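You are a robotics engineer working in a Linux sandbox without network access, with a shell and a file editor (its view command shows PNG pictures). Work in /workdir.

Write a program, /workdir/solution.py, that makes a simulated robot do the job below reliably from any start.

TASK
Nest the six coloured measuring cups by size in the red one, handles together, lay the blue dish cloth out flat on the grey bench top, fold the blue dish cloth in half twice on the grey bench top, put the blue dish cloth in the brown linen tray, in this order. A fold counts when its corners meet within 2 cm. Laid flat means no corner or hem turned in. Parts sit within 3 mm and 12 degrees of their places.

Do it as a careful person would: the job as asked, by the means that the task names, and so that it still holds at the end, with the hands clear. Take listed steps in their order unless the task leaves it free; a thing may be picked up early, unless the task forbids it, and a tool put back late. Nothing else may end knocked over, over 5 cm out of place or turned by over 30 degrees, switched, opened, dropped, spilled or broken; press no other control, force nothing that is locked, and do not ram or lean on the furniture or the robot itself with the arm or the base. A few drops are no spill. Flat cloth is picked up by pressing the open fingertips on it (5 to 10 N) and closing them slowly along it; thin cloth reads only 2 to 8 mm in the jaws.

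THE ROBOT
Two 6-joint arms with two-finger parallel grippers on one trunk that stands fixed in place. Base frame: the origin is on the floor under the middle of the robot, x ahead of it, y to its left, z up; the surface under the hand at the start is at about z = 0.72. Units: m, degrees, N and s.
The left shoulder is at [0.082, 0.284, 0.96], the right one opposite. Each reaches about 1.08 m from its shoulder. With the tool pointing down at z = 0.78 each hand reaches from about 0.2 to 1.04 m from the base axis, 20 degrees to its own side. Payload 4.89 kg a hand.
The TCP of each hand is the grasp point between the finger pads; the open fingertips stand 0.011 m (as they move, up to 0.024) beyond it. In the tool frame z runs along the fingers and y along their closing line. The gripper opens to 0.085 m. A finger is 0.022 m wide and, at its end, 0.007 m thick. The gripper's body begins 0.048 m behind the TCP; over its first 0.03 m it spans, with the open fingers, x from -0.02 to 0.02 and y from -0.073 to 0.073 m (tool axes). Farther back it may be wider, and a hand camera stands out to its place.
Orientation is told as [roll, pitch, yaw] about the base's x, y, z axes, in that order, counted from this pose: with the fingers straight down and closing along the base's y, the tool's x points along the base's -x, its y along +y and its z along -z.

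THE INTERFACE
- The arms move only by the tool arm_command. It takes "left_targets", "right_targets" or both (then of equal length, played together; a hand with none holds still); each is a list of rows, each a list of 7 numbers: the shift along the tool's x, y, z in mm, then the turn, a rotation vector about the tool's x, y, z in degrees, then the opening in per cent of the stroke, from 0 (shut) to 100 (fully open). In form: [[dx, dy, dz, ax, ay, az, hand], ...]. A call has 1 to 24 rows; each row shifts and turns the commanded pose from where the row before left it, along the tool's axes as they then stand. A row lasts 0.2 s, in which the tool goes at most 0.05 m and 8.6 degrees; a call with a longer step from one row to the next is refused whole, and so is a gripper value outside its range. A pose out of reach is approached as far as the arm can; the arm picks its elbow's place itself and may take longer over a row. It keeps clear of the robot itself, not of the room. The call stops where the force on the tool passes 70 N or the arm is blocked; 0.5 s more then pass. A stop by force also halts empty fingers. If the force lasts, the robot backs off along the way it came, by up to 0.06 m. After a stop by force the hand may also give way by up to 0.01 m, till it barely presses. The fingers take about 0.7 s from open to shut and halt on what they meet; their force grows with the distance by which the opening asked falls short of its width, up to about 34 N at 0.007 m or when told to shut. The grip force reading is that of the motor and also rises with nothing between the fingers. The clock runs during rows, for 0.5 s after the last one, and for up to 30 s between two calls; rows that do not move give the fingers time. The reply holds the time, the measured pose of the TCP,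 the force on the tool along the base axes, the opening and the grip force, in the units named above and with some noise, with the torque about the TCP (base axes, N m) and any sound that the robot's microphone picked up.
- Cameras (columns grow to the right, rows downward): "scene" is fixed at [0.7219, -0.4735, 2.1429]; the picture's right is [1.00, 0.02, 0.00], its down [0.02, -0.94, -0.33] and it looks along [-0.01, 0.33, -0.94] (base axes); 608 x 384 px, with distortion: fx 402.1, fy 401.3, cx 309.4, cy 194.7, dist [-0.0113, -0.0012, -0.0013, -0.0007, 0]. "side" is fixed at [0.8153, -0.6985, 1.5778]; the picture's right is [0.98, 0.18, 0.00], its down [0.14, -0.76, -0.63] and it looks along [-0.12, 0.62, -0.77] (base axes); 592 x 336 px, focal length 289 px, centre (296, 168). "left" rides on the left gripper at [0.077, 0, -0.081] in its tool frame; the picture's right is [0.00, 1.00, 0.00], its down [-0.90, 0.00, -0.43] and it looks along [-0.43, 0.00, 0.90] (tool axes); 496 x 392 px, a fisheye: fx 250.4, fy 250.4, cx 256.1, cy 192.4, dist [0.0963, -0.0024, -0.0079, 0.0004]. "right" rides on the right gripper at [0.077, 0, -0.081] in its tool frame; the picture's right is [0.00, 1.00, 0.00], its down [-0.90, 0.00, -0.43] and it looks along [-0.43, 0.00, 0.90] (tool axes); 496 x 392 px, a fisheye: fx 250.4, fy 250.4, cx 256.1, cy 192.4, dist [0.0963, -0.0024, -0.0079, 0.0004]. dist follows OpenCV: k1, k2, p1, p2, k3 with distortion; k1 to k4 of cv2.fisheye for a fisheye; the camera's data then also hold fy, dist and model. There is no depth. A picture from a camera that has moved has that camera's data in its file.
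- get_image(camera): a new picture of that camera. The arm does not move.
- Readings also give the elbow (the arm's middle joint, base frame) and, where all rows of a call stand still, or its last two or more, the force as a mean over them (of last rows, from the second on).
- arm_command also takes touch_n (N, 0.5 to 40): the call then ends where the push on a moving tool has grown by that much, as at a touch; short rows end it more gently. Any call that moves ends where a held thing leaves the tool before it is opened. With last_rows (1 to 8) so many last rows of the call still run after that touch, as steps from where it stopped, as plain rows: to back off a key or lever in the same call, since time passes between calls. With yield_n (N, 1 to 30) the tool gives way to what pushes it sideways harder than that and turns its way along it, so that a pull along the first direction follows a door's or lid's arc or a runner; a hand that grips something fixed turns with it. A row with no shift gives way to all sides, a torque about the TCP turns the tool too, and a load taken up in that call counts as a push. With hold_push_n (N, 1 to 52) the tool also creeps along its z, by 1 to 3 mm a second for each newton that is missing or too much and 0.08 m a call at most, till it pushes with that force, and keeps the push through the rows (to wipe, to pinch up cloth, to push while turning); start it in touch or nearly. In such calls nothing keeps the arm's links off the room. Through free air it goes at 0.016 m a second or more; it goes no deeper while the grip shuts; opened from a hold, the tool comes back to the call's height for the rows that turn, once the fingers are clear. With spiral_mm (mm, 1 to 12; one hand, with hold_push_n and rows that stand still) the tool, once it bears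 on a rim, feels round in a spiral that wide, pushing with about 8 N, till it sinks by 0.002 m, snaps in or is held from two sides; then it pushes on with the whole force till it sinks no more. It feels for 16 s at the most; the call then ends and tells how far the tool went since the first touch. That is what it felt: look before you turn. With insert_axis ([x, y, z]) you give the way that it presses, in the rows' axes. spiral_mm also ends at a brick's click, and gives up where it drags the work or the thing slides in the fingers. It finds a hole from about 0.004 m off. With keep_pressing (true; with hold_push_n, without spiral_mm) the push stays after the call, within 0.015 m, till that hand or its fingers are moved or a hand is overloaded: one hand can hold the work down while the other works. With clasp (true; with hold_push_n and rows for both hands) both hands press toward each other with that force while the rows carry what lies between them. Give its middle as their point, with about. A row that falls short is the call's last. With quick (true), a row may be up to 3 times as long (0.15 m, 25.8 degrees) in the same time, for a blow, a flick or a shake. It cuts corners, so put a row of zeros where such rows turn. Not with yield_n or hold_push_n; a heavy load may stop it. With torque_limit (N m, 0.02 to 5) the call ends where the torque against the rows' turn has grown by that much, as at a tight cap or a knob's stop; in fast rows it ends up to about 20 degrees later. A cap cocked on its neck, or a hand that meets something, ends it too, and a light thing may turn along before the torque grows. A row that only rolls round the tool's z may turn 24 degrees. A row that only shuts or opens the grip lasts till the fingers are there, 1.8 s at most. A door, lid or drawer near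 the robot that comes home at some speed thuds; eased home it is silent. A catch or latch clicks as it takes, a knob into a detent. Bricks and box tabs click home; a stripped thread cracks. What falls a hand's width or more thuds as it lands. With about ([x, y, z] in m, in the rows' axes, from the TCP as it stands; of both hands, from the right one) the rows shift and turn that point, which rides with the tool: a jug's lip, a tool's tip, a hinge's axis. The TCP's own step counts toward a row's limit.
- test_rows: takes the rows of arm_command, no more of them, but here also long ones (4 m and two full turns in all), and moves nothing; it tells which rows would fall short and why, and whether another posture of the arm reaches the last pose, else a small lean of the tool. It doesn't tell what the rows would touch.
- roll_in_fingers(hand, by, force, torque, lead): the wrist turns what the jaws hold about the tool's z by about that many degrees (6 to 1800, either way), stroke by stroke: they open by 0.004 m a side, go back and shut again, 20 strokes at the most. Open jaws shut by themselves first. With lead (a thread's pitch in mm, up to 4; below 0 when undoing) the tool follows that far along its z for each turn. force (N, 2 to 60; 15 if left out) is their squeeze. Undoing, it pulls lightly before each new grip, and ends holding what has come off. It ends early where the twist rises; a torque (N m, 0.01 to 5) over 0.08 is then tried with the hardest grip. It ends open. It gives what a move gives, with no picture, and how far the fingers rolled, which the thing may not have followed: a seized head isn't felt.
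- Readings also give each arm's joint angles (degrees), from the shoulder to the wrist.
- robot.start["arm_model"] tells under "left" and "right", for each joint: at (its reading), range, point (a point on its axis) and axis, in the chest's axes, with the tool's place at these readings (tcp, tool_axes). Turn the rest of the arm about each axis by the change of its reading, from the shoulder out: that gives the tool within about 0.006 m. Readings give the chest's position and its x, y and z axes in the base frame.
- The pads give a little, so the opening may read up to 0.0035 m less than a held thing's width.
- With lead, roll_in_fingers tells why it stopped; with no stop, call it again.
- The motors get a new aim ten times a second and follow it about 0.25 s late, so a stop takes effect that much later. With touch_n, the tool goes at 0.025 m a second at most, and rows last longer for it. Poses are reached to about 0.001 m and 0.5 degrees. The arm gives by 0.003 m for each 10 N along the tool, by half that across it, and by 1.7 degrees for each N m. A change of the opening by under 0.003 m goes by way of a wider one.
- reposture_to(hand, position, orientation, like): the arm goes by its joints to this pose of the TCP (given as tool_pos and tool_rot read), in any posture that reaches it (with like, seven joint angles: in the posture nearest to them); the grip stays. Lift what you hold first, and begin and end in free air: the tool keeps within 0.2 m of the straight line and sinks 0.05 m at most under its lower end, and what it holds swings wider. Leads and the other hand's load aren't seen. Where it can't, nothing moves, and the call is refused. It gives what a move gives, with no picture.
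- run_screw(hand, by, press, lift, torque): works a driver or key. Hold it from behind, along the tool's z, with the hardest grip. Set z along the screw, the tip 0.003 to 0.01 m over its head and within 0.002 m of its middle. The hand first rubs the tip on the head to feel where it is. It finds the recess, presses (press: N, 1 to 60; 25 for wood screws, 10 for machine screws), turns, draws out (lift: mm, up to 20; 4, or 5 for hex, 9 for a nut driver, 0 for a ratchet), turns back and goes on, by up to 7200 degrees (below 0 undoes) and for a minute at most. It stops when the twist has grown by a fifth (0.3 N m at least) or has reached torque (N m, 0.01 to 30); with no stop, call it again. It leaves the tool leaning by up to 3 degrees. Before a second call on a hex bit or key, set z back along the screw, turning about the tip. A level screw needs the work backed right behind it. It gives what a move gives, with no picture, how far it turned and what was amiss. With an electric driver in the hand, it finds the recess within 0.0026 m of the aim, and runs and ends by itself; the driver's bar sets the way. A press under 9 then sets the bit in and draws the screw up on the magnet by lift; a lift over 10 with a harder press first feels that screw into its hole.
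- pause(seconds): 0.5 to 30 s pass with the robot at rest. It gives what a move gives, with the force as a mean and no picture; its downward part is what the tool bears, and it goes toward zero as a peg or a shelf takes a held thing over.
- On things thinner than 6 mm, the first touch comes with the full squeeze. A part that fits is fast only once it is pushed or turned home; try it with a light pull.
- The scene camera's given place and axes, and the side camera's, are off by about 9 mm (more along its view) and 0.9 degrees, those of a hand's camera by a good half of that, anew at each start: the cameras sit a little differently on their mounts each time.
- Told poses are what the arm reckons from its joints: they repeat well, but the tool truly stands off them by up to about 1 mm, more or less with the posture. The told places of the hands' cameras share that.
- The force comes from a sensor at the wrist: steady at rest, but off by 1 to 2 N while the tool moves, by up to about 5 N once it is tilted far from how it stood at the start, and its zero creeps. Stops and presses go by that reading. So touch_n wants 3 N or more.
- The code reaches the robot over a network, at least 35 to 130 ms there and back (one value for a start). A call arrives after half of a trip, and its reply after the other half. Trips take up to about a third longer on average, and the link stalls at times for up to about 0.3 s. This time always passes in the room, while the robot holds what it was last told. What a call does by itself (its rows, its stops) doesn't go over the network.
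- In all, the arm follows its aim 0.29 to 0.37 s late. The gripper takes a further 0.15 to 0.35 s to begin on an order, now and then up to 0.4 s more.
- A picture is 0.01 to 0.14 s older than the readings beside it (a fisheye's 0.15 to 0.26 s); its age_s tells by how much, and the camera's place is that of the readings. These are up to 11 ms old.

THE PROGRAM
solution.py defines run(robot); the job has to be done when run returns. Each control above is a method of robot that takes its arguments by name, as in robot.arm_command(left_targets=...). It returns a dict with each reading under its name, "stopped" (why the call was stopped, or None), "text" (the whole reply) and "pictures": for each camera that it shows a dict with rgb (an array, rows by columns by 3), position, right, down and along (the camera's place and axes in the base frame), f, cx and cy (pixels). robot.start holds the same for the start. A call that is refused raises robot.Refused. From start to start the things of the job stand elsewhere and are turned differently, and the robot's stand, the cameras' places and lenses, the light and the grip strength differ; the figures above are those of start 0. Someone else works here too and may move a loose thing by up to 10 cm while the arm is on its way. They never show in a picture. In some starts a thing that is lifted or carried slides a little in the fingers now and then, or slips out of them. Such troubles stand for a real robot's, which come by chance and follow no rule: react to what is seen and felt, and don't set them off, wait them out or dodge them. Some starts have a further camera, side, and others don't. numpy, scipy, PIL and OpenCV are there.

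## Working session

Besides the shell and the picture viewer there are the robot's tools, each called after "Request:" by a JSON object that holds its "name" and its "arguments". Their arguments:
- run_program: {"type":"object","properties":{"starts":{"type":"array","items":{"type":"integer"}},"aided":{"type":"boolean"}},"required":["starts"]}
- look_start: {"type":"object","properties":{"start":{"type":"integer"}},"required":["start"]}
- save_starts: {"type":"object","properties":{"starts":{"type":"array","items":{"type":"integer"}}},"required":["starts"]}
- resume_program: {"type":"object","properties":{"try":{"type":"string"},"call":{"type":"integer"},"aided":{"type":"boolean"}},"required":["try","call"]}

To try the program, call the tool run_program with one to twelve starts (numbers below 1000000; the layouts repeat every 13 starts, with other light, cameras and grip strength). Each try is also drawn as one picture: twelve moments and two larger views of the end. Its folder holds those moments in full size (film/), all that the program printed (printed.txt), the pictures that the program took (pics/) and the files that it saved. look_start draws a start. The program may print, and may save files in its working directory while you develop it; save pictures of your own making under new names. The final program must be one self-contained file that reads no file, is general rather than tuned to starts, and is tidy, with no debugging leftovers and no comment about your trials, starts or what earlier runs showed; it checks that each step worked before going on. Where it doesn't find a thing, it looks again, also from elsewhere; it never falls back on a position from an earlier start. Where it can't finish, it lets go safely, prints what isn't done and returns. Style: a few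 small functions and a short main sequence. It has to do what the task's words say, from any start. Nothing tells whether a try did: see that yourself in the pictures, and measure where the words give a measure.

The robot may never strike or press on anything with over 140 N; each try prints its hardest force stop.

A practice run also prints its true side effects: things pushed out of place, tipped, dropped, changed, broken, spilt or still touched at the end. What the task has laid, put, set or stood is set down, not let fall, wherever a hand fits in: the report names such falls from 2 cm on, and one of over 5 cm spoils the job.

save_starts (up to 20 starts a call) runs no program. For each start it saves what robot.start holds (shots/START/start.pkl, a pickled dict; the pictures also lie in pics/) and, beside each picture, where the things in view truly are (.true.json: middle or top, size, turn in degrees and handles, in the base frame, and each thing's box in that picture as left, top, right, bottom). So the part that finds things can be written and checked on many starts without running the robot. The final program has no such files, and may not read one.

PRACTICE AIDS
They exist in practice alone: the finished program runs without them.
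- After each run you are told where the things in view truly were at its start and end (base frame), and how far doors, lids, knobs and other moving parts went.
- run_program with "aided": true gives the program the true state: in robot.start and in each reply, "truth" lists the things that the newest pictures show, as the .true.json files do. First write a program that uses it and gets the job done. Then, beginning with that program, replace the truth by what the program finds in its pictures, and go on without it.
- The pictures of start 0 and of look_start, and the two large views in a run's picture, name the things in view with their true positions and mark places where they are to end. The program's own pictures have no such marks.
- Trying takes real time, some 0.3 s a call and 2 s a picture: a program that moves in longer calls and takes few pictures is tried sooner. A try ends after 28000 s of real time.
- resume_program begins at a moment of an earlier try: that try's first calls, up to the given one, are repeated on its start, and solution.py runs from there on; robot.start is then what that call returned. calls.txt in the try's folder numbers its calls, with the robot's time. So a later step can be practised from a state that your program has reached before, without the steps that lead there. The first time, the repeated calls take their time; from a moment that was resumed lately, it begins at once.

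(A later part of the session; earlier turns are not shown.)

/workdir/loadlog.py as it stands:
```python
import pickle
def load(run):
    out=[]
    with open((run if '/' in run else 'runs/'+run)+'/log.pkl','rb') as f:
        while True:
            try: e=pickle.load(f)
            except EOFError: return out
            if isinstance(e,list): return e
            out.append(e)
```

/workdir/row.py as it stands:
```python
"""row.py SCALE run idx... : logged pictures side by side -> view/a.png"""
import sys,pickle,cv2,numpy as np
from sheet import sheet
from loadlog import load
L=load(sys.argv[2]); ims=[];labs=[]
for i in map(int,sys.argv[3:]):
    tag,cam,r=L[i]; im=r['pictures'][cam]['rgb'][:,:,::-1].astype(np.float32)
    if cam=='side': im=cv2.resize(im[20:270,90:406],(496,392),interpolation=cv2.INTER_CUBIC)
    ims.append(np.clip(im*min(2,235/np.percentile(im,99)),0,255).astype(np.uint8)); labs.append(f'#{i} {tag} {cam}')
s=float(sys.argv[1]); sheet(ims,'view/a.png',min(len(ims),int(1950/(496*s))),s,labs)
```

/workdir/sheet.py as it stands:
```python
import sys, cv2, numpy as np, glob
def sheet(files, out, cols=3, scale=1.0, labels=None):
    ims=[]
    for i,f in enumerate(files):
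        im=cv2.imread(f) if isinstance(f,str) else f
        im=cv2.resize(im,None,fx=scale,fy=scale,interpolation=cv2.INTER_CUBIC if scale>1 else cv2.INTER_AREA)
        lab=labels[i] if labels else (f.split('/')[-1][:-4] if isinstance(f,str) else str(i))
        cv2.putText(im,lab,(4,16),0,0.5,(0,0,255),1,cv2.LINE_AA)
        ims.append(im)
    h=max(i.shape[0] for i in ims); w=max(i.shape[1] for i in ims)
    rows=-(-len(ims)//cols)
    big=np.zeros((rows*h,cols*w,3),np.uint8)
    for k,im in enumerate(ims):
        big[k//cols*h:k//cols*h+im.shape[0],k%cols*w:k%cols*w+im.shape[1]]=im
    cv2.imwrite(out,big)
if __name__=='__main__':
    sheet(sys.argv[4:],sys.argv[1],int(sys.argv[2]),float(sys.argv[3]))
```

```bash
cd /workdir; cat src/dbg.py src/expA.py src/expI.py src/exph.py mk.sh; python row.py 0.9 runs/043_start8 24
```

```text
import pickle, time
LOG = []
def say(*a):
    with open('out.txt', 'a') as f:
        print(*[np.round(x, 4).tolist() if isinstance(x, (np.ndarray, float)) else x for x in a], file=f)
def cloth(arms):
    for th in getattr(arms, 'shot', arms.now).get('truth', []):
        if th['name'] == 'blue dish cloth':
            return th
def thing(arms, name):
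    for th in getattr(arms, 'shot', {}).get('truth', []) + arms.robot.start.get('truth', []):
        if th['name'] == name:
            return th
def keep(entry):
    LOG.append(entry)
    with open('log.pkl', 'ab') as f:
        pickle.dump(entry, f)
def snap(arms, cam, tag):
    if cam not in HANDS and cam not in arms.robot.start['pictures']: return
    arms.picture(cam)
    keep((tag, cam, {**arms.now, **arms.shot}))
    c = cloth(arms)
    say('pic', len(LOG) - 1, tag, cam, arms.now['time_s'], c and (c['own_corners'], c['lies_open'], c['top_z']))
    return c
_move = Arms.move
def _checked(self, paths, **k):
    s = _move(self, paths, **k)
    for h, path in paths.items():
        goal = [p for p, _, _ in path if p is not None]
        if 'touch_n' not in k and (s or (goal and 'hold_push_n' not in k and np.linalg.norm(goal[-1] - self.pos(h)) > 0.012)):
            say('!!SHORT', h, self.now['time_s'], np.array(goal[-1] if goal else [0]), self.pos(h), s, self.width(h), self.force(h))
    return s
Arms.move = _checked
NPIC = [0]
def sides(c):
    oc = np.array(c['own_corners'])
    return (np.linalg.norm(oc - np.roll(oc, 1, 0), axis=1) * 1000).round().astype(int).tolist()
def gaps(c):
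    c = np.array(c['own_corners']); return sorted(int(round(1000 * np.linalg.norm(c[i] - c[j]))) for i, j in itertools.combinations(range(4), 2))
def shown(top, corners, plan, tag, points=()):
    rig = RIG[0]; im = RIG[1].sample(top.points)[:, :, ::-1].astype(np.float32)
    im = np.clip(im * min(2.2, 225 / np.percentile(im, 98)), 0, 255).astype(np.uint8)
    px = lambda q: tuple(int(round(a)) for a in ((q - top.origin)[1::-1] / CELL))
    for k in corners:
        cv2.putText(im, '%d' % (k.fit * 100), px(k.pos), 0, 0.38, (0, 0, 0), 1)
    c = cloth(rig)
    for k in (c['own_corners'] if c else []): cv2.circle(im, px(np.array(k)), 2, (0, 0, 255), -1)
    for h, g in (plan.grips if plan else {}).items():
        s = start_of(g); cv2.line(im, px(s - g.inward * g.gap / 2), px(s + g.inward * g.gap / 2), (0, 255, 255) if h == 'left' else (0, 128, 255), 2)
    for p in points: cv2.circle(im, px(p), 2, (0, 255, 0), -1)
    cv2.imwrite('top_%02d_%s.png' % (NPIC[0], tag), im[20:-20, 20:-20])
    say('SEE', NPIC[0], '#%d' % (len(LOG) - 1), tag, 't', rig.now['time_s'], 'area %.3f' % (top.area / SIDE ** 2), [int(k.fit * 100) for k in corners],
        c and ('open', c['lies_open'], sides(c) if tag in ('p', 'open') else gaps(c), c['top_z']),
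        plan and 'plan facing %d yaw %d span %.3f/%.3f away %d' % (plan.facing, plan.yaw, plan.span, plan.hold.length, plan.away))
    NPIC[0] += 1
RIG = []
_view = Rig.view
def _logged(self, hand):
    v = _view(self, hand)
    RIG[:] = [self, v]
    keep(('view', hand, {**self.now, **self.shot, 'mount': self.mount[hand]}))
    return v
Rig.view = _logged
def report(rig, colours, name, cup):
    t = [t for t in rig.shot.get('truth', []) if t['name'] == name + ' nesting cup']
    line = ['cup', len(LOG) - 1, name]
    if cup:
        line += ['fit %.2f tilt %.0f' % (cup.fit, tilt_of(cup)), cup.rim.round(3), '%.0f' % bearing(cup.axes[:, 0])]
        if t:
            t = t[0]; p = np.array(t['centre']) - (t['size'][0] - t['size'][1]) / 2 * heading(t['yaw']) + 0.028 * UP
            line += ['err', ((cup.rim - p) * 1000).round(1), '%.1f' % wrap(bearing(cup.axes[:, 0]) - t['yaw']), t['tilt']]
    say(*line)
def told(rig, bench):
    b, tr, bo = (thing(rig, n) for n in ('grey bench top', 'linen tray', 'drying board'))
    say('BENCH', bench.edge, bench.lane, bench.tray.middle, bench.tray.yaw, bench.board,
        b and tr and bo and ('err', round(bench.edge - b['top'][0] + 0.345, 3), (bench.tray.middle - tr['top']).round(3).tolist(), round(bench.board[1] - bo['centre'][1] + 0.125, 3)))
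def fresh(robot):
    """For resumed tries."""
    robot.start = {**robot.start, **robot.pause(seconds=0.5)}
    rig = Rig.__new__(Rig); Arms.__init__(rig, robot)
    rig.mount = {h: (np.zeros(6), 9) for h in HANDS}
    rig.move({h: [(PARK[h], down(), STROKE)] + STILL * 2 for h in HANDS})
    for h in HANDS: rig.view(h)
    robot.start['pictures'] = {}
    return rig
def fake_nest(rig, bench):
    bench.nest = [Cup('red', bench.board + [0.03, 0.047, 0.088], turn(UP, 90))]
def true_bench(rig):
    b = Bench.__new__(Bench); top, tr, bo = (thing(rig, n) for n in ('grey bench top', 'linen tray', 'drying board'))
    b.edge = top['top'][0] - 0.345; b.tray = Tray(np.array(tr['top']), wrap(4 * tr['yaw']) / 4)
    b.board = np.array([bo['centre'][0], bo['centre'][1] - 0.125, 0.72]); fake_nest(rig, b)
    return b
REC = {}

import json, random
RECS = []; VARY = {}; STATE = [None]
def record(rig, top, corners):
    c = cloth(rig)
    if not c: return
    STATE[0] = dict(own=c['own_corners'], open=c['lies_open'], topz=c['top_z'], area=top.area / SIDE ** 2, fits=[(k.pos[:2].tolist(), k.fit) for k in corners], flat=bool(open_ring(top, corners)))
    if RECS and 'after' not in RECS[-1]: RECS[-1]['after'] = STATE[0]
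    json.dump(RECS, open('recs.json', 'w'), default=float)
    rnd = random.Random(int(top.blue.sum() * 1000)); P.update({k: rnd.choice(v) for k, v in VARY.items()}); REC.clear()
def recorded(plan):
    RECS.append(dict(P=dict(P), before=STATE[0], facing=plan.facing, hem=plan.hold.hem, away=bool(plan.away), yaw=plan.yaw, span=plan.span, length=plan.hold.length, grips={h: [g.pos.tolist(), g.inward.tolist()] for h, g in plan.grips.items()}, **REC))
def boxed(top, box, tag, points=()):
    shown(top, [], None, tag, points); c = cloth(RIG[0])
    say('BOX', tag, box.middle[:2].round(3), 'yaw %.1f depth %.3f width %.3f filled %.2f' % box[1:], c and c['own_corners'])

def closed(rig, looks):
    c = None; ring = [k for k, _ in looks]
    for e in LOG[::-1]:
        c = c or next((t for t in e[2].get('truth', []) if t['name'] == 'blue dish cloth'), None)
    if not c: return
    oc = np.array(c['own_corners'])
    say('CLOSE #%d' % (len(LOG) - 4), rig.now['time_s'], sides(c), c['top_z'], 'seen %d' % (1000 * shortest_side(ring)[0]),
        *['%.1f:%d' % (n * 1000, 1000 * np.linalg.norm((oc - k.pos)[:, :2], axis=1).min()) for k, n in looks])
ORDER = [0, 1, 2, 3]
def true_corners():
    for e in LOG[::-1]:
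        for t in e[2].get('truth', []):
            if t['name'] == 'blue dish cloth': return np.array(t['own_corners']), t
def set_order(ring):
    if not LOG or true_corners() is None: return
    oc, c = true_corners(); near, far = np.argsort(oc[:, 0]).reshape(2, 2)
    near = near[np.argsort(oc[near, 1])]; far = far[np.argsort(oc[far, 1])]
    ORDER[:] = [near[1], far[1], far[0], near[0]]
    say('FLAT', sides(c), c['top_z'], 'err', np.round([(k.pos - oc[np.linalg.norm(oc - k.pos, axis=1).argmin()])[:2] * 1000 for k in ring]).astype(int).tolist())
def phase(rig, tag, yaw=0.0, cam=None):
    """Layers L1..L4 along the heading yaw (u), across it (v), and up."""
    if cam: rig.picture(cam); keep((tag, cam, {**rig.now, **rig.shot}))
    if true_corners() is None: return
    oc, c = true_corners(); oc = oc[ORDER]; w = [round(rig.width(h) * 1000, 1) for h in HANDS]
    if tag.endswith('1'):
        r = (np.array([oc[0] - oc[1], oc[3] - oc[2]]) @ turn(UP, yaw) * 1000).round().astype(int); worst = np.linalg.norm(r, axis=1).max()
    else:
        r = ((oc - level(oc.mean(0)) - 0.72 * UP) @ turn(UP, yaw) * 1000).round().astype(int); worst = gaps(c)[-1]
    say('PH #%d' % (len(LOG) - 1), '%-6s' % tag, ' '.join('%4d %4d %3d |' % tuple(v) for v in r), '%d' % worst, w, c['top_z'], rig.now['time_s'])

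def seen(spots, tag):
    if true_corners() is None: return
    oc = true_corners()[0]; out = []
    for k in spots:
        if k is None: out.append('None'); continue
        d = (k.pos - oc)[:, :2]; near = d[np.linalg.norm(d, axis=1) < max(0.025, np.linalg.norm(d, axis=1).min() + 1e-6)]
        out.append('%s yaw %.1f fit %.2f err %s' % (k.pos[:2].round(3), wrap(4 * bearing(k.hems[0])) / 4, k.fit, (near * 1000).round().astype(int).tolist()))
    say('CN #%d' % (len(LOG) - 1), tag, *out)

def tabs(rig, tag, hands=HANDS):
    """Corners near the hands: how far behind the lower fingertip, and how far off its pad."""
    rig.picture(hands[-1]); keep((tag, hands[-1], {**rig.now, **rig.shot}))
    if true_corners() is None: return
    oc = true_corners()[0][ORDER]; out = []
    for i, c in enumerate(oc):
        h = min(hands, key=lambda h: np.linalg.norm(rig.pos(h) - c)); r = rig.rot(h); n = r[:, 1] * np.sign(r[2, 1]); g = rig.width(h)
        d = c - (rig.pos(h) + tip_reach(min(g, STROKE)) * r[:, 2] - g / 2 * n)
        if np.linalg.norm(d) < 0.06: out.append('L%d s %3d off %3d side %3d z %3d |' % (i + 1, *np.round([-d @ r[:, 2] * 1000, d @ n * 1000, abs(d @ r[:, 0]) * 1000, c[2] * 1000 - 720])))
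    say('TAB #%d' % (len(LOG) - 1), '%-5s' % tag, *out, [round(rig.width(h) * 1000, 1) for h in hands])
TRAYS = [(0.818, -0.374), (0.718, -0.419), (0.749, -0.273), (0.717, -0.298), (0.884, -0.346), (0.832, -0.434), (0.591, -0.346),
         (0.712, -0.358), (0.728, -0.39), (0.648, -0.357), (0.796, -0.427), (0.87, -0.423), (0.727, -0.394)]
_see = see_cloth
def see_cloth(rig, bench, aim):
    if rig.now['time_s'] > LIMIT[0]: raise Stuck('time')
    return _see(rig, bench, aim)
LIMIT = [720]
def run(robot):
    mock = robot.start.get('mock')
    rig = Rig(robot); bench = true_bench(rig) if mock else Bench(rig); told(rig, bench)
    n = int(np.linalg.norm(np.array(TRAYS) - bench.tray.middle[:2], axis=1).argmin())
    try:
        if not mock: nest_cups(rig, bench)
        say('NESTED', rig.now['time_s'])
        for cycle in range(2):
            P.update(gap1=(0.066, 0.052)[(n // 4 + cycle) % 3 == 2], gap2=(0.083, 0.07)[(n + n // 4 + cycle) % 2])
            P.update([dict(lead=2, bite=0.04, tilt=7), dict(lead=2, bite=0.028, tilt=14), dict(lead=1, bite=0.035, tilt=5), dict(lead=2, bite=0.028, tilt=5)][(n + cycle) % 4])
            ring = lay_flat(rig, bench)
            LIMIT[0] += 200
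            say('VARIANT', {k: P[k] for k in ('gap1', 'gap2', 'lead', 'bite', 'tilt')})
            square = fold_twice(rig, bench, ring)
            if mock:
                fold(rig, bench, bench.at(max(bench.edge + 0.19, 0.66) - 0.07), 90, 0.116, P['gap2'], OUT, 12, '2')
                square = Box(bench.at(max(bench.edge + 0.19, 0.66) - 0.07), 0, 0.16, 0.17, 1)
                top = see_cloth(rig, bench, bench.at(0.7)); ring = open_ring(top, find_corners(top))
                sweep(rig, bench, ring[0]); smooth(rig, bench, 0.31, ring[0], ring[1]); fetch(rig, bench, top, [])
            if square: put_in_tray(rig, bench, square)
            LIMIT[0] -= 200
            if mock or rig.now['time_s'] > 500: break
    except Stuck as e:
        print(e)
def run(robot):
    rig = fresh(robot); bench = true_bench(rig)
    top = see_cloth(rig, bench, bench.at(0.66)); ring = open_ring(top, find_corners(top))
    try:
        put_in_tray(rig, bench, fold_twice(rig, bench, ring))
    except Stuck as e: print(e)
class Bench:
    def __init__(self, rig):
        b = thing(rig, 'grey bench top')['top']; self.z = 0.72; self.edge = b[0] - 0.345
        tr = thing(rig, 'linen tray'); a = np.radians(tr['yaw'])
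        self.tray, self.tray_yaw = np.array(tr['top']), tr['yaw']
        self.board = b[1] + 0.1675 if thing(rig, 'drying board') is None else thing(rig, 'drying board')['centre'][1] - 0.1675
        self.lane = (self.board + tr['top'][1] + 0.11 * (abs(np.cos(a)) + abs(np.sin(a)))) / 2
    def free(self, p):
        d = p - self.tray
        return min(max(abs(d @ heading(self.tray_yaw)), abs(d @ heading(self.tray_yaw + 90))) - 0.11, p[0] - self.edge + 0.012)
def sides(c):
    oc = np.array(c['own_corners'])
    return np.round(np.linalg.norm(oc - np.roll(oc, 1, 0), axis=1), 3)
def see(rig, bench, x, tag):
    mid = np.array([x, bench.lane, bench.z + 0.001])
    v = rig.look('right', mid, 0.5)
    top = TopView(v, mid); cs = find_corners(top, 0.8)
    im = draw(v, top, cs); c = cloth(rig)
    say('SEE', tag, rig.now['time_s'], 'open', c['lies_open'], sides(c), c['own_corners'], 'area', top.area / SIDE ** 2, [(k.kind, round(float(k.fit), 2), k.pos[:2].round(3).tolist()) for k in cs])
    return top, cs, im

def fresh(robot):
    robot.start = {**robot.start, **robot.pause(seconds=0.5)}
    rig = Rig.__new__(Rig); Arms.__init__(rig, robot)
    rig.mount = {h: (np.zeros(6), 9) for h in HANDS}
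    rig.move({h: [(PARK[h], down(), STROKE)] + STILL * 2 for h in HANDS})
    for h in HANDS:
        rig.view(h); robot.start['truth'] = robot.start.get('truth', []) + rig.shot['truth']
    rig.picture('scene'); robot.start['truth'] += rig.shot['truth']
    return rig
def own(rig):
    return np.array(cloth(rig)['own_corners'])
#!/bin/bash
# mk.sh extra files...  -> solution.py ; lib0.py
cd /workdir
CORE="src/base.py src/cam.py src/reach.py src/calib.py src/eyes.py src/cup_see.py src/bench.py src/cup_do.py src/cloth_see.py src/cloth_do.py src/fold.py"
cat $CORE > lib0.py
cat $CORE "$@" > solution.py
python -c "import ast;ast.parse(open('solution.py').read())"
```

View /workdir/view/a.png

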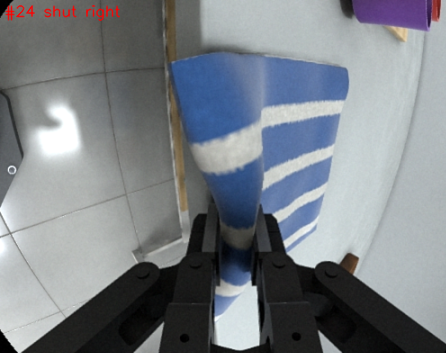

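```bash
cd /workdir; cat runs/043_start8/out.txt | cut -c1-260; cat row.py; tail -20 runs/043_start8/calls.txt | cut -c1-200
```

```text
FLAT [328, 327, 333, 330] 0.733 err [[-5, -5], [1, 3], [4, -1], [-1, -1]]
CN #4 near [0.512 0.1  ] yaw -1.3 fit 0.99 err [[-1, -2]] [ 0.519 -0.236] yaw 4.4 fit 0.99 err [[-2, -5]]
CN #6 near [0.418 0.126] yaw -0.6 fit 0.99 err [[-2, -1]] [ 0.417 -0.206] yaw 1.3 fit 0.99 err [[-1, -4]]
TAB #7 shut  L1 s  26 off   1 side  12 z  37 | L4 s  28 off   1 side   9 z  39 | [2.0, 2.0]
PH #8 bit1   -319   -2  30 | -319   17  38 | 321 [2.0, 2.0] 0.759 168.8
CN #10 far [0.746 0.116] yaw -0.8 fit 0.96 err [[3, -2]] [ 0.742 -0.205] yaw 0.1 fit 0.98 err [[1, 5]]
PH #11 laid1    -8   -3  24 |   -6   11  33 | 35 [1.6, 2.0] 0.754 178.7
CN #13 laid [0.744 0.121] yaw -1.7 fit 0.99 err [[-4, 1], [-2, 3]] [ 0.742 -0.209] yaw 0.7 fit 0.98 err [[0, 3], [0, -1]]
PH #13 fold1     2    2   1 |    0    4   2 | 4 [40.4, 40.0] 0.732 191.5
SEE 0 #14 box t 194.3 area 0.443 [] ('open', 0.52, [3, 4, 326, 328, 330, 332], 0.732) None
BOX box [0.66, -0.042] yaw -0.4 depth 0.151 width 0.338 filled 0.96 [[0.742, -0.212, 0.721], [0.742, -0.208, 0.723], [0.748, 0.12, 0.724], [0.746, 0.118, 0.723]]
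!!SHORT right 207.1 [0.5842, -0.0396, 0.8323] [0.5833, -0.0399, 0.7586] stopped in row 3 (right hand): the held thing left the tool; the commanded pose is now the measured one 0.0853 [-0.3, 0.3, 0.2]
CN #15 near [ 0.423 -0.121] yaw 1.2 fit 0.98 err [[0, -1], [-3, -2]]
CN #16 near [ 0.418 -0.12 ] yaw 1.0 fit 0.98 err [[-1, -1], [-5, -2]]
TAB #17 shut  L3 s  24 off   1 side  13 z  34 | L4 s  26 off   2 side  13 z  36 | [2.4, 2.4]
PH #18 bit2    159    0   2 |  158    1   1 | -159    0  34 | -159    0  36 | 320 [2.4, 2.4] 0.756 238.7
CN #19 far [ 0.744 -0.116] yaw 2.8 fit 0.98 err [[3, 3], [4, 2]]
PH #20 laid2     6   -1   3 |    4    0   1 |   -6    1  29 |   -4    1  30 | 30 [2.4, 2.4] 0.75 248.4
CN #21 laid [ 0.744 -0.118] yaw 1.5 fit 0.95 err [[1, 0], [-1, 0], [0, 1], [2, -1]]
PH #21 fold2     0   -1   3 |   -2    1   1 |   -1    0   6 |    1    0   5 | 5 [40.0, 40.4] 0.735 258.4
SEE 1 #22 box t 261.2 area 0.250 [] ('open', 0.26, [2, 2, 3, 3, 5, 5], 0.735) None
BOX box [0.658, -0.037] yaw 2.0 depth 0.171 width 0.169 filled 0.96 [[0.743, -0.118, 0.726], [0.745, -0.118, 0.725], [0.744, -0.119, 0.723], [0.742, -0.117, 0.721]]
SEE 2 #23 box t 274.8 area 0.236 [] ('open', 0.26, [2, 2, 3, 3, 5, 5], 0.732) None
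BOX box [0.493, 0.025] yaw 0.0 depth 0.162 width 0.166 filled 0.97 [[0.572, -0.058, 0.726], [0.574, -0.058, 0.725], [0.573, -0.058, 0.723], [0.571, -0.057, 0.721]]
PH #23 staged    1    0   3 |   -1    1   1 |    0    0   6 |    2    0   5 | 5 [40.0, 85.3] 0.732 274.8
TAB #24 shut  [14.0]
"""row.py SCALE run idx... : logged pictures side by side -> view/a.png"""
import sys,pickle,cv2,numpy as np
from sheet import sheet
from loadlog import load
L=load(sys.argv[2]); ims=[];labs=[]
for i in map(int,sys.argv[3:]):
    tag,cam,r=L[i]; im=r['pictures'][cam]['rgb'][:,:,::-1].astype(np.float32)
    if cam=='side': im=cv2.resize(im[20:270,90:406],(496,392),interpolation=cv2.INTER_CUBIC)
    ims.append(np.clip(im*min(2,235/np.percentile(im,99)),0,255).astype(np.uint8)); labs.append(f'#{i} {tag} {cam}')
s=float(sys.argv[1]); sheet(ims,'view/a.png',min(len(ims),int(1950/(496*s))),s,labs)
97 243.2 s arm_command
98 243.3 s get_image
99 248.4 s arm_command
100 248.6 s get_image
101 254.8 s arm_command
102 258.4 s arm_command
103 258.5 s get_image
104 261.2 s arm_command
105 261.3 s get_image
106 264.2 s arm_command
107 269.8 s arm_command
108 270.8 s arm_command
109 272.2 s arm_command
110 274.8 s arm_command
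111 274.9 s get_image
112 278.1 s arm_command
113 281.3 s arm_command
114 283.1 s arm_command
115 289.1 s arm_command
116 289.2 s get_image
```

```bash
cd /workdir; cat src/cup_do.py
```

```text
GRIP_DEPTH = 0.013                     # how far the fingertips reach down a cup's side
ABOVE_CUPS = 0.11                      # what is this high over the bench passes over all cups
SEARCH = [(-0.07, 0), (-0.16, 0.12), (-0.16, -0.16), (0.1, 0.12), (0.1, -0.16), (-0.1, -0.42)]


def rim_grip(cup, spin, lean):
    """The tool pose that holds a cup across its rim."""
    rot = cup.axes @ turn(UP, spin) @ turn([0, 1, 0], lean) @ DOWN
    return cup.rim + (GRIP_DEPTH - tip_reach(2 * CUPS[cup.name].radius)) * rot[:, 2], rot


def tipping_axis(cup):
    """The level axis about which a cup has fallen over."""
    return unit(np.cross(UP, cup.axes[:, 2]) if tilt_of(cup) < 140 else level(cup.axes[:, 0]))


def waist_grip(cup, side, lean):
    """The tool pose that holds a fallen cup by its waist, leaning toward its mouth."""
    across = tipping_axis(cup)
    along = turn(across, lean) @ -UP
    waist = cup.rim - CUP_HEIGHT / 2 * cup.axes[:, 2]
    return (waist + (0.009 - tip_reach(2 * CUPS[cup.name].radius)) * along,
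            np.stack([np.cross(side * across, along), side * across, along], axis=1))


def cup_gap(cup):
    return min(2 * CUPS[cup.name].radius + 0.014, STROKE)


def finger_points(pos, rot, gap):
    """Points on the outside of both fingers, from their tips back to the gripper's body."""
    tip = tip_reach(gap)
    shape = [(gap / 2, tip), (gap / 2 + 0.008, tip), (gap / 2 + 0.014, tip - 0.02), (gap / 2 + 0.03, tip - 0.05)]
    return pos + np.array([[x, side * y, z] for x in (-0.011, 0, 0.011) for side in (1, -1) for y, z in shape]) @ rot.T


def cup_distance(cups, points):
    """How far each point is from the nearest of these cups."""
    distances = []
    for cup in cups:
        x, y, z = ((points - cup.rim) @ cup.axes).T
        distances.append(np.max([np.hypot(x, y) - CUPS[cup.name].radius, z, -CUP_HEIGHT - z], axis=0))
        distances.append(np.max([np.abs(y) - HANDLE[1], x - HANDLE[0], -x, z, -HANDLE[2] - z], axis=0))
    return np.min(distances, axis=0)


def strain(pose, cup, neighbours):
    """Zero if the left hand reaches this grip on a cup and is clear of the bench and the other cups."""
    pos, rot = pose
    balls = pos + HAND_BALLS[2:, :3] @ rot.T
    room = np.r_[np.minimum(cup_distance(neighbours, balls), balls[:, 2] - lowest(cup)) - HAND_BALLS[2:, 3],
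                 cup_distance(neighbours, finger_points(pos, rot, cup_gap(cup)))]
    beyond = max(stretch("left", p, rot) for p in (pos, pos - 0.04 * rot[:, 2])) - FULL_STRETCH
    wound = abs(wrist_roll("left", pos, rot)) - FULL_ROLL + 6
    return 400 * max(0.012 - room.min(), 0) + 500 * max(beyond, 0) + 3 * max(wound, 0)


def choose_grip(cup, neighbours, nest):
    """The spin and lean of the rim grip that suits best, both here and over the nest."""
    def cost(grip):
        here, over = rim_grip(cup, *grip), cup._replace(rim=nest.rim + 0.05 * UP, axes=nest.axes)
        return (abs(grip[0]) / 40 + abs(grip[1]) / 15 + 2 * here[1][2, 2] ** 3
                + strain(here, cup, neighbours) + strain(rim_grip(over, *grip), over, neighbours))

    spins = [flip + spin for flip in (0, 180) for spin in (-35, -18, 0, 18, 35)]
    return min(itertools.product(spins, range(-30, 31, 6)), key=cost)


def bare_spots(colours, bench):
    """The places near the cups that lie farthest from any change of colour."""
    x, y = np.meshgrid(np.arange(bench.edge, bench.edge + 0.4, 0.004), np.arange(-0.3, 0.25, 0.004) + bench.cups[1])
    grid = np.stack([x, y, np.full(x.shape, BENCH_Z + 0.006)], axis=-1)
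    tint = colours.vivid[..., None] * np.stack([np.cos(np.radians(colours.hue)), np.sin(np.radians(colours.hue))], axis=-1)
    layers = colours.view.sample(grid, np.dstack([tint, 1 - colours.black]).astype(np.float32))
    change = cv2.morphologyEx(cv2.blur(layers, (3, 3)), cv2.MORPH_GRADIENT, np.ones((5, 5))).max(axis=2)
    room = ndimage.distance_transform_edt(np.pad((change < 0.15) & (layers[..., 2] > 0.5), 1))[1:-1, 1:-1][::5, ::5]
    return grid[::5, ::5][room >= min(11, 0.9 * room.max())]


class Nester:
    """Nests the cups with the left hand."""

    def __init__(self, rig, bench):
        self.rig, self.bench = rig, bench
        self.cups, self.nest, self.held = {}, ["red"], None     # held is a cup in the tool's frame

    def pose(self):
        return self.rig.pos("left"), self.rig.rot("left")

    def in_hand(self):
        pos, rot = self.pose()
        return self.held._replace(rim=pos + rot @ self.held.rim, axes=rot @ self.held.axes)

    def hold(self, cup):
        pos, rot = self.pose()
        self.held = cup._replace(rim=(cup.rim - pos) @ rot, axes=rot.T @ cup.axes)

    def holding(self):
        return abs(self.rig.width("left") - 2 * CUPS[self.held.name].radius + 0.002) < 0.005

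    def pose_for(self, rim, axes):
        """The tool pose that brings the held cup to this place."""
        rot = axes @ self.held.axes.T
        return rim - rot @ self.held.rim, rot

    def neighbours(self, name):
        return [cup for cup in self.cups.values() if cup.name != name]

    def colours(self, view):
        """A picture's colours; the cup in the hand is measured anew and then blanked out."""
        colours = Colours(view)
        if self.held:
            cup = refine_cup(colours, self.in_hand(), (16, 12, 8, 5, 3, 2))
            say('held', cup.fit, (cup.rim - self.in_hand().rim) * 1000, tilt_of(cup))
            if cup.fit > 0.4:
                self.hold(cup)
            colours.black[silhouette(view, self.in_hand()) > 0] = 1
        return colours

    def find(self, colours, name):
        """Notes a cup's pose if the picture shows it."""
        depth = self.nest.index(name) if name in self.nest else 0
        cup = find_cup(colours, name, BENCH_Z + NEST_STEP * (depth + bool(depth)), depth > 0)
        report(self.rig, colours, name, cup)
        if cup and cup.fit > 0.5:
            self.cups[name] = cup
            return cup

    def search(self, name):
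        """Looks over the bench from several places till the cup shows; notes the loose cups on the way."""
        for shift in SEARCH:
            colours = self.colours(self.rig.look("left", self.bench.cups + [*shift, 0], 0.42))
            wanted = [name] if self.held else [n for n in CUPS if n == name or n not in self.nest]
            if name in [n for n in wanted if self.find(colours, n)]:
                return self.cups[name]
        raise Stuck(f"the {name} cup is nowhere in sight")

    def inspect(self, name):
        """A cup's pose from a close look; with a cup in the hand the look goes past that one."""
        cup = self.cups.get(name)
        for _ in range(6):
            aim = cup or self.search(name)
            yaw = bearing(aim.axes[:, 0])
            target = aim.rim + 0.11 * heading(yaw + 90) * bool(self.held)
            cup = self.find(self.colours(self.rig.look("left", target, 0.22 + 0.04 * bool(self.held), yaw)), name)
            if cup and np.linalg.norm(cup.rim - aim.rim) < 0.03:
                return cup
        raise Stuck(f"the {name} cup can't be made out")

    def rise(self):
        """Takes the hand, and what it holds, up over all cups."""
        pos, rot = self.pose()
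        low = lowest(self.in_hand()) if self.held else pos[2] - 0.04
        up = pos + max(BENCH_Z + ABOVE_CUPS - low, 0) * UP
        self.rig.move({"left": [(pos + 0.3 * (up - pos), None, None), (up, leaned("left", up, rot), None)]}, step=0.025)

    def carry(self, rim, axes):
        """Takes the held cup across at its height, then down to this place; tells whether it is still held."""
        pos, rot = self.pose_for(rim, axes)
        over = level(pos) + max(pos[2], self.rig.pos("left")[2]) * UP
        self.rig.move({"left": [(over, leaned("left", over, rot), None), (pos, rot, None)] + STILL * 2}, step=0.035)
        return self.holding()

    def take(self, cup, grip):
        """Grips a cup after a last look at it and lifts it; tells whether the hand has it."""
        rig, (pos, rot) = self.rig, grip(cup)
        rig.go("left", pos - 0.09 * rot[:, 2], leaned("left", pos - 0.09 * rot[:, 2], rot), cup_gap(cup))
        for _ in range(3):
            rig.move({"left": [(pos - 0.035 * rot[:, 2] * (1 + (tilt_of(cup) > 50)), rot, None)] + STILL * 2})
            colours = Colours(rig.view("left"))
            cup = refine_cup(colours, cup, (12, 8, 5, 3, 2))
            report(rig, colours, cup.name, cup)
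            if cup.fit < 0.45:
                return False
            aimed, (pos, rot) = pos, grip(cup)
            if np.linalg.norm(pos - aimed) < 0.006:
                break
        rig.go("left", pos - 0.02 * rot[:, 2] * (1 + (tilt_of(cup) > 50)), rot)
        if rig.go("left", pos, step=0.005, touch_n=4) or np.linalg.norm(rig.pos("left") - pos) > 0.003:
            say('blocked', rig.now['stopped'], rig.pos('left') - pos)
            return False
        rig.go("left", gap=0.0)
        self.hold(cup)
        say('width', rig.width('left'), rig.force('left'))
        if self.holding():
            self.rise()
        return self.holding()

    def release(self):
        """Opens the fingers and draws them back, then up."""
        pos, rot = self.pose()
        gap = min(self.rig.width("left") + 0.016, STROKE)
        self.rig.move({"left": [(None, None, gap), *STILL, (pos - 0.04 * rot[:, 2], None, None)]}, step=0.02)
        self.held = None
        self.rise()
        self.rig.go("left", gap=STROKE)

    def stand_up(self, cup):
        """Sets a fallen cup down on a bare spot: a quarter turn more upright, or else where the hand can do that."""
        neighbours, quarter = self.neighbours(cup.name), min(tilt_of(cup), 94)
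        spots = bare_spots(Colours(self.rig.look("left", self.bench.cups - [0.06, 0, 0], 0.45)), self.bench)

        def cost(option):
            side, lean, righting = option
            after = cup._replace(axes=turn(tipping_axis(cup), -righting) @ cup.axes)
            pos, rot = waist_grip(cup, side, lean)
            balls = (pos - cup.rim + HAND_BALLS[:, :3] @ rot.T) @ cup.axes @ after.axes.T + cup.rim
            low = (balls[2:, 2] - HAND_BALLS[2:, 3]).min() - lowest(after)
            return strain((pos, rot), cup, neighbours) + 400 * max(0.012 - low, 0) + 3 * (righting == 0) + abs(lean - righting / 2) / 40

        side, lean, righting = min(itertools.product((1, -1), range(-30, 61, 5), (quarter, 0)), key=cost)
        say('stand', side, lean, righting, cost((side, lean, righting)), len(spots))
        if not self.take(cup, lambda seen: waist_grip(seen, side, lean)):
            return
        axes = turn(tipping_axis(cup), -righting) @ cup.axes
        places = [cup._replace(rim=spot + CUP_HEIGHT / 2 * level(turn(UP, yaw) @ axes[:, 2]), axes=turn(UP, yaw) @ axes)
                  for spot in spots[::1 + len(spots) // 40] for yaw in range(0, 360, 20)]
        places = [place._replace(rim=place.rim + (BENCH_Z + 0.006 - lowest(place)) * UP) for place in places]

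        def crowding(place):
            regrip = waist_grip(place, 1, 45) if tilt_of(place) > 50 else rim_grip(place, 0, 0)
            room = cup_distance(neighbours, np.vstack(cup_parts(place))).min()
            return (strain(self.pose_for(place.rim, place.axes), place, neighbours) + strain(regrip, place, neighbours)
                    + 100 * max(0.04 - room, 0))

        place = min(places, key=crowding)
        say('place', place.rim, bearing(place.axes[:, 0]), crowding(place))
        self.rig.go("left", self.rig.pos("left") + 0.04 * UP, leaned("left", self.rig.pos("left") + 0.04 * UP, self.pose()[1]))
        if self.carry(place.rim + 0.025 * UP, place.axes):
            s = self.rig.go("left", self.rig.pos("left") - 0.04 * UP, step=0.005, touch_n=3)
            say('set', s)
            self.cups[cup.name] = self.in_hand()

    def align(self):
        """Brings the held cup over the nest, handle over handle; gives the nest's top cup, or None if the cup is lost."""
        name = self.nest[-1]
        for _ in range(6):
            known = self.cups[name]
            if not self.carry(known.rim + (CUP_HEIGHT + 0.02) * UP, turn(UP, bearing(known.axes[:, 0]))):
                return None
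            colours = self.colours(self.rig.view("left"))
            top = refine_cup(colours, known, (10, 6, 4, 3, 2), upright=True, turning=False)
            report(self.rig, colours, name, top)
            if top.fit < 0.45 or np.linalg.norm(level(top.rim - known.rim)) > 0.005:
                self.rise()
                self.inspect(name)
            elif np.linalg.norm(level(top.rim - self.in_hand().rim)) < 0.005 and tilt_of(self.in_hand()) < 5:
                self.cups[name] = top
                return top

    def insert(self):
        """Lowers the held cup into the nest till the fingertips are just over it; tells whether it got there."""
        for _ in range(3):
            top = self.align()
            if top is None:
                return False
            pos, rot = self.pose_for(top.rim, top.axes)
            pos = pos + max(top.rim[2] + 0.002 - finger_points(pos, rot, self.rig.width("left"))[:, 2].min(), 0.006) * UP
            self.rig.go("left", level(pos) + (self.rig.pos("left")[2] - 0.012) * UP, rot)
            s = self.rig.go("left", pos, step=0.005, touch_n=4)
            say('insert', s, (self.rig.pos('left') - pos) * 1000, self.rig.force('left'))
            if self.rig.pos("left")[2] < pos[2] + 0.008:
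                return True
            self.rise()
        return False

    def seated(self, name):
        """Whether a close look shows the cup down in the nest, with its handle on the others."""
        top = self.cups[self.nest[-1]]
        expected = top._replace(name=name, rim=top.rim + NEST_STEP * UP, nested=True)
        colours = Colours(self.rig.look("left", expected.rim, 0.17, bearing(top.axes[:, 0])))
        cup = refine_cup(colours, expected, (6, 4, 3, 2))
        report(self.rig, colours, name, cup)
        say('seated', (cup.rim - expected.rim) * 1000, tilt_of(cup), wrap(bearing(cup.axes[:, 0]) - bearing(top.axes[:, 0])))
        if cup.fit > 0.45 and np.linalg.norm(cup.rim - expected.rim) < 0.006 and cup.axes[:, 0] @ top.axes[:, 0] > 0.99:
            self.cups[name] = cup._replace(axes=top.axes)
            return True
        return False

    def add(self, name):
        """Puts a cup into the nest, however often it has to be picked up for that."""
        for _ in range(8):
            cup, lowered = self.inspect(name), False
            if tilt_of(cup) > 50:
                self.stand_up(cup)
            else:
                grip = choose_grip(cup, self.neighbours(name), self.cups[self.nest[-1]])
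                say('grip', name, grip)
                lowered = self.take(cup, lambda seen: rim_grip(seen, *grip)) and self.insert()
            say('TRY', name, lowered, self.rig.now['time_s'], self.rig.width('left'))
            self.release()
            if lowered and self.seated(name):
                return self.nest.append(name)
        raise Stuck(f"the {name} cup isn't nested")


def nest_cups(rig, bench):
    nester = Nester(rig, bench)
    nester.inspect("red")
    for name in list(CUPS)[1:]:
        nester.add(name)
    bench.nest = list(nester.cups.values())
```

```bash
cd /workdir; cat fl.sh; for s in 169 174 172; do echo == $s; grep -E "^(SEE|CLOSE|NESTED|smooth)" runs/036_start$s/out.txt | cut -c1-170; done; cat ed.py
```

```text
#!/bin/bash
# fl.sh rundirs : flattening only, short
for d in "$@"; do echo -n "== ${d##*start}"; sed -n '/^NESTED/,/^FLAT/p' $d/out.txt | sed 's/np.float64//g; s/[][(),{}]//g; s/'"'"'//g; s/ None//g; s/plan facing/F/' | awk '/^pinch/{printf " w%d/%d", $3*1000,$6*1000; next} /^smooth/{printf " smooth"; next} /^!!/{printf " !!"; next} /^FETCH/{printf " fetch"; next} /^SEE/{s=$0; sub(/.* open /,"",s); sub(/ span.* away/,"",s); printf "\n%s %s a%.2f %s", $2,$3,$8,s; next} /^CLOSE/{$1="";$3=""; printf "\n   C%s", $0}'; echo; done
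== 169
NESTED 160.2
SEE 0 #26 p t 163.7 area 0.170 [80] ('open', 0.22, [165, 111, 67, 201], 0.794) plan facing 1 yaw -35 span 0.201/0.280 away 1
SEE 1 #27 p t 203.9 area 0.387 [97] ('open', 0.44, [301, 307, 154, 236], 0.762) plan facing 1 yaw 67 span 0.190/0.190 away 1
SEE 2 #28 p t 236.6 area 0.537 [95, 89] ('open', 0.59, [253, 264, 146, 224], 0.757) plan facing 1 yaw 4 span 0.235/0.280 away 1
SEE 3 #29 p t 260.4 area 0.565 [98, 89] ('open', 0.61, [252, 258, 148, 236], 0.752) plan facing 1 yaw 62 span 0.261/0.280 away 1
SEE 4 #30 p t 288.6 area 0.582 [98, 80] ('open', 0.62, [228, 264, 146, 241], 0.75) plan facing 1 yaw -36 span 0.242/0.280 away 1
SEE 5 #32 p t 330.2 area 0.501 [86, 85] ('open', 0.54, [218, 234, 135, 276], 0.759) plan facing 1 yaw 0 span 0.280/0.280 away 1
SEE 6 #34 p t 364.1 area 0.390 [85, 79] ('open', 0.41, [243, 253, 72, 237], 0.756) plan facing 1 yaw -1 span 0.280/0.280 away 1
SEE 7 #35 p t 400.3 area 0.342 [86, 77] ('open', 0.37, [299, 280, 109, 206], 0.759) plan facing 1 yaw -1 span 0.279/0.280 away 1
SEE 8 #37 p t 440.2 area 0.458 [90, 87, 76] ('open', 0.48, [320, 260, 153, 227], 0.755) plan facing 1 yaw -29 span 0.273/0.280 away 1
SEE 9 #38 p t 469.1 area 0.747 [98, 98, 84, 76] ('open', 0.82, [316, 231, 328, 243], 0.751) plan facing 0 yaw -2 span 0.221/0.240 away 0
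SEE 10 #39 p t 495.7 area 0.923 [93, 92, 94, 90] ('open', 0.98, [315, 327, 335, 315], 0.729) plan facing 0 yaw 0 span 0.222/0.240 away 0
SEE 11 #40 p t 527.1 area 0.909 [92, 94, 91, 86] ('open', 0.97, [316, 325, 323, 314], 0.734) plan facing 0 yaw 1 span 0.210/0.240 away 0
SEE 12 #41 p t 558.8 area 0.927 [93, 92, 93, 89] ('open', 0.99, [316, 326, 329, 317], 0.731) plan facing 0 yaw 0 span 0.218/0.240 away 0
SEE 13 #42 p t 590.5 area 0.903 [90, 95, 89, 91] ('open', 0.96, [316, 325, 328, 305], 0.734) plan facing 0 yaw 0 span 0.224/0.240 away 1
SEE 14 #43 p t 619.8 area 0.901 [98, 98, 87, 77] ('open', 0.98, [306, 331, 333, 305], 0.731) plan facing 0 yaw 1 span 0.222/0.240 away 0
SEE 15 #44 p t 647.5 area 0.900 [93, 92, 93, 91] ('open', 0.99, [310, 328, 337, 314], 0.734) plan facing 0 yaw 0 span 0.223/0.240 away 1
SEE 16 #45 p t 677.2 area 0.921 [98, 98, 86, 80] ('open', 0.98, [314, 337, 335, 307], 0.734) plan facing 0 yaw 3 span 0.223/0.240 away 0
SEE 17 #46 p t 704.1 area 0.900 [91, 91, 90, 81] ('open', 0.97, [312, 330, 331, 302], 0.732) plan facing 0 yaw 0 span 0.218/0.240 away 0
== 174
NESTED 153.7
SEE 0 #25 p t 157.1 area 0.197 [87, 85, 83] ('open', 0.23, [186, 93, 32, 230], 0.787) plan facing 1 yaw -43 span 0.228/0.280 away 1
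SEE 1 #26 p t 200.1 area 0.454 [98] ('open', 0.48, [325, 284, 163, 163], 0.758) plan facing 1 yaw -45 span 0.151/0.190 away 1
SEE 2 #27 p t 236.8 area 0.512 [92, 94, 92, 85, 79, 78] ('open', 0.55, [270, 243, 160, 175], 0.755) plan facing 1 yaw 79 span 0.145/0.145 away 1
SEE 3 #28 p t 276.4 area 0.723 [98, 97, 91, 88] ('open', 0.76, [266, 219, 274, 265], 0.751) plan facing 0 yaw 22 span 0.228/0.240 away 1
SEE 4 #29 p t 307.6 area 0.715 [97, 85] ('open', 0.75, [266, 244, 226, 278], 0.753) plan facing 1 yaw 66 span 0.258/0.280 away 1
SEE 5 #30 p t 343.7 area 0.728 [99, 98, 83] ('open', 0.78, [259, 258, 266, 271], 0.744) plan facing 0 yaw 1 span 0.191/0.240 away 0
SEE 6 #31 p t 375.9 area 0.839 [93, 92, 94, 92] ('open', 0.88, [270, 292, 296, 332], 0.731) plan facing 0 yaw 0 span 0.188/0.240 away 1
SEE 7 #32 p t 406.2 area 0.814 [99, 98, 90, 84] ('open', 0.85, [237, 334, 268, 332], 0.742) plan facing 0 yaw 0 span 0.191/0.240 away 0
SEE 8 #33 p t 439.2 area 0.855 [94, 90, 95, 94] ('open', 0.9, [265, 302, 287, 334], 0.735) plan facing 0 yaw -1 span 0.187/0.240 away 1
SEE 9 #34 p t 471.5 area 0.819 [99, 91, 95, 85] ('open', 0.88, [233, 311, 264, 336], 0.75) plan facing 0 yaw 1 span 0.190/0.240 away 0
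SEE 10 #35 p t 500.8 area 0.851 [94, 96, 96, 87] ('open', 0.89, [268, 301, 279, 333], 0.739) plan facing 0 yaw 0 span 0.190/0.240 away 1
SEE 11 #36 p t 530.5 area 0.868 [99, 91, 94, 76] ('open', 0.91, [238, 309, 319, 337], 0.742) plan facing 0 yaw 3 span 0.226/0.240 away 0
SEE 12 #37 p t 562.4 area 0.854 [94, 92, 96, 96] ('open', 0.9, [283, 301, 290, 336], 0.755) plan facing 0 yaw 0 span 0.184/0.240 away 1
SEE 13 #38 p t 598.8 area 0.856 [99, 97, 90] ('open', 0.9, [243, 310, 320, 335], 0.745) plan facing 0 yaw 2 span 0.226/0.240 away 0
SEE 14 #39 p t 632.2 area 0.860 [94, 94, 97, 94] ('open', 0.91, [279, 312, 306, 334], 0.737) plan facing 0 yaw 0 span 0.190/0.240 away 1
SEE 15 #40 p t 666.4 area 0.900 [99, 97, 88, 77] ('open', 0.95, [301, 306, 320, 334], 0.737) plan facing 0 yaw 0 span 0.225/0.240 away 0
SEE 16 #41 p t 698.4 area 0.908 [94, 95, 88] ('open', 0.96, [325, 307, 324, 335], 0.749) plan facing 0 yaw 0 span 0.218/0.240 away 0
== 172
NESTED 152.8
SEE 0 #24 p t 156.4 area 0.201 [91, 83] ('open', 0.24, [197, 97, 49, 225], 0.784) plan facing 1 yaw -1 span 0.233/0.280 away 1
SEE 1 #26 p t 194.3 area 0.337 [99] ('open', 0.37, [304, 226, 246, 133], 0.779) plan facing 1 yaw 0 span 0.280/0.280 away 1
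SEE 2 #28 p t 231.9 area 0.407 [99, 79] ('open', 0.43, [318, 251, 194, 317], 0.764) plan facing 1 yaw -33 span 0.249/0.280 away 1
SEE 3 #29 p t 262.3 area 0.750 [98, 97, 83] ('open', 0.78, [302, 267, 264, 252], 0.76) plan facing 0 yaw -7 span 0.190/0.240 away 0
SEE 4 #30 p t 292.5 area 0.915 [93, 96, 91, 85] ('open', 0.97, [292, 324, 331, 299], 0.736) plan facing 0 yaw 0 span 0.222/0.240 away 0
SEE 5 #31 open t 319.4 area 0.950 [99, 98, 95, 84] ('open', 0.99, [296, 330, 335, 308], 0.73) None
CLOSE #32 331.1 [296, 330, 335, 308] 0.73 seen 323 2.5:1 5.0:0 12.5:38 -0.5:1
CLOSE #36 355.7 [297, 331, 320, 308] 0.735 seen 323 30.0:53 30.0:51 30.0:19 30.0:42
CLOSE #40 404.5 [297, 331, 320, 308] 0.735 seen 323 30.0:53 30.0:51 30.0:19 30.0:42
SEE 6 #44 p t 408.3 area 0.936 [93, 93, 95, 85] ('open', 0.97, [297, 331, 320, 308], 0.735) plan facing 1 yaw -90 span 0.280/0.280 away 1
SEE 7 #45 p t 447.1 area 0.852 [98, 92, 96, 90] ('open', 0.9, [282, 331, 267, 308], 0.741) plan facing 0 yaw -1 span 0.228/0.240 away 0
SEE 8 #46 open t 478.9 area 0.954 [99, 98, 87, 85] ('open', 1.0, [308, 331, 333, 311], 0.732) None
CLOSE #47 490.9 [308, 331, 333, 311] 0.732 seen 321 5.0:2 0.0:3 12.0:33 0.5:3
CLOSE #51 515.8 [327, 332, 335, 328] 0.742 seen 332 3.5:1 0.5:2 20.0:13 1.0:2
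SEE 9 #55 p t 519.2 area 0.968 [99, 92, 97, 90] ('open', 1.0, [327, 332, 335, 328], 0.742) plan facing 1 yaw 88 span 0.280/0.280 away 1
SEE 10 #56 p t 558.1 area 0.877 [99, 98, 76] ('open', 0.89, [337, 268, 327, 270], 0.733) plan facing 0 yaw 0 span 0.228/0.240 away 0
SEE 11 #57 open t 584.5 area 0.959 [99, 99, 98, 91] ('open', 1.0, [321, 334, 334, 316], 0.727) None
CLOSE #58 596.3 [321, 334, 334, 316] 0.727 seen 331 20.5:23 2.0:2 2.0:0 1.0:1
CLOSE #62 623.6 [316, 334, 334, 312] 0.732 seen 331 23.0:27 2.0:2 2.0:1 1.5:1
SEE 12 #66 p t 627.0 area 0.954 [99, 99, 93, 85] ('open', 1.0, [316, 334, 334, 312], 0.732) plan facing 1 yaw -91 span 0.280/0.280 away 1
SEE 13 #67 p t 664.8 area 0.829 [99, 91, 89, 89] ('open', 0.88, [255, 318, 271, 316], 0.742) plan facing 0 yaw 0 span 0.210/0.240 away 1
SEE 14 #68 p t 694.1 area 0.752 [99, 82, 85, 78] ('open', 0.8, [215, 329, 267, 304], 0.752) plan facing 1 yaw 5 span 0.250/0.250 away 1
def sub(f,a,b):
    s=open(f).read(); assert s.count(a)==1,(f,s.count(a),a); open(f,'w').write(s.replace(a,b))
def swap(f,start,end,new):
    s=open(f).read(); a=s.index(start); b=s.index(end,a+1) if end else len(s); open(f,'w').write(s[:a]+new+s[b:])
```

```bash
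cd /workdir; cat tops.py; python - <<'E'
import cv2,glob
from sheet import sheet
fs=[]
for s,ks in ((169,(3,5,7,9,10,14)),(174,(4,6,7,10,11,16)),(172,(4,5,8,9,11,12))):
    for k in ks: fs.append(glob.glob(f'runs/036_start{s}/top_{k:02d}_*.png')[0])
sheet([cv2.imread(f) for f in fs],'view/a.png',6,1.1,[f[14:24] for f in fs])
E
```

```text
import sys,glob,cv2,numpy as np
# tops.py OUT SCALE pattern rundirs : one row per run
out,scale,pat=sys.argv[1],float(sys.argv[2]),sys.argv[3]
rows=[]
for d in sys.argv[4:]:
    fs=sorted(f for p in pat.split(',') for f in glob.glob(d+'/top_*_'+p+'.png')); r=[]
    for f in fs:
        im=cv2.resize(cv2.imread(f),(int(281*scale),)*2,interpolation=cv2.INTER_AREA)
        cv2.putText(im,d.split('start')[-1]+' '+f.split('top_')[-1][:-4],(2,12),0,0.42,(0,0,255),1); r.append(im)
    if r: rows.append(np.hstack(r))
W=1900; lines=[]
for r in rows:
    for k in range(0,r.shape[1],W//r.shape[0]*r.shape[0]):
        part=r[:,k:k+W//r.shape[0]*r.shape[0]]
        if lines and lines[-1].shape[1]+part.shape[1]+8<=W and k==0: lines[-1]=np.hstack([lines[-1],np.full((part.shape[0],8,3),255,np.uint8),part])
        else: lines.append(part)
w=max(l.shape[1] for l in lines)
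cv2.imwrite(out,np.vstack([np.pad(l,((0,2),(0,w-l.shape[1]),(0,0))) for l in lines]))
```

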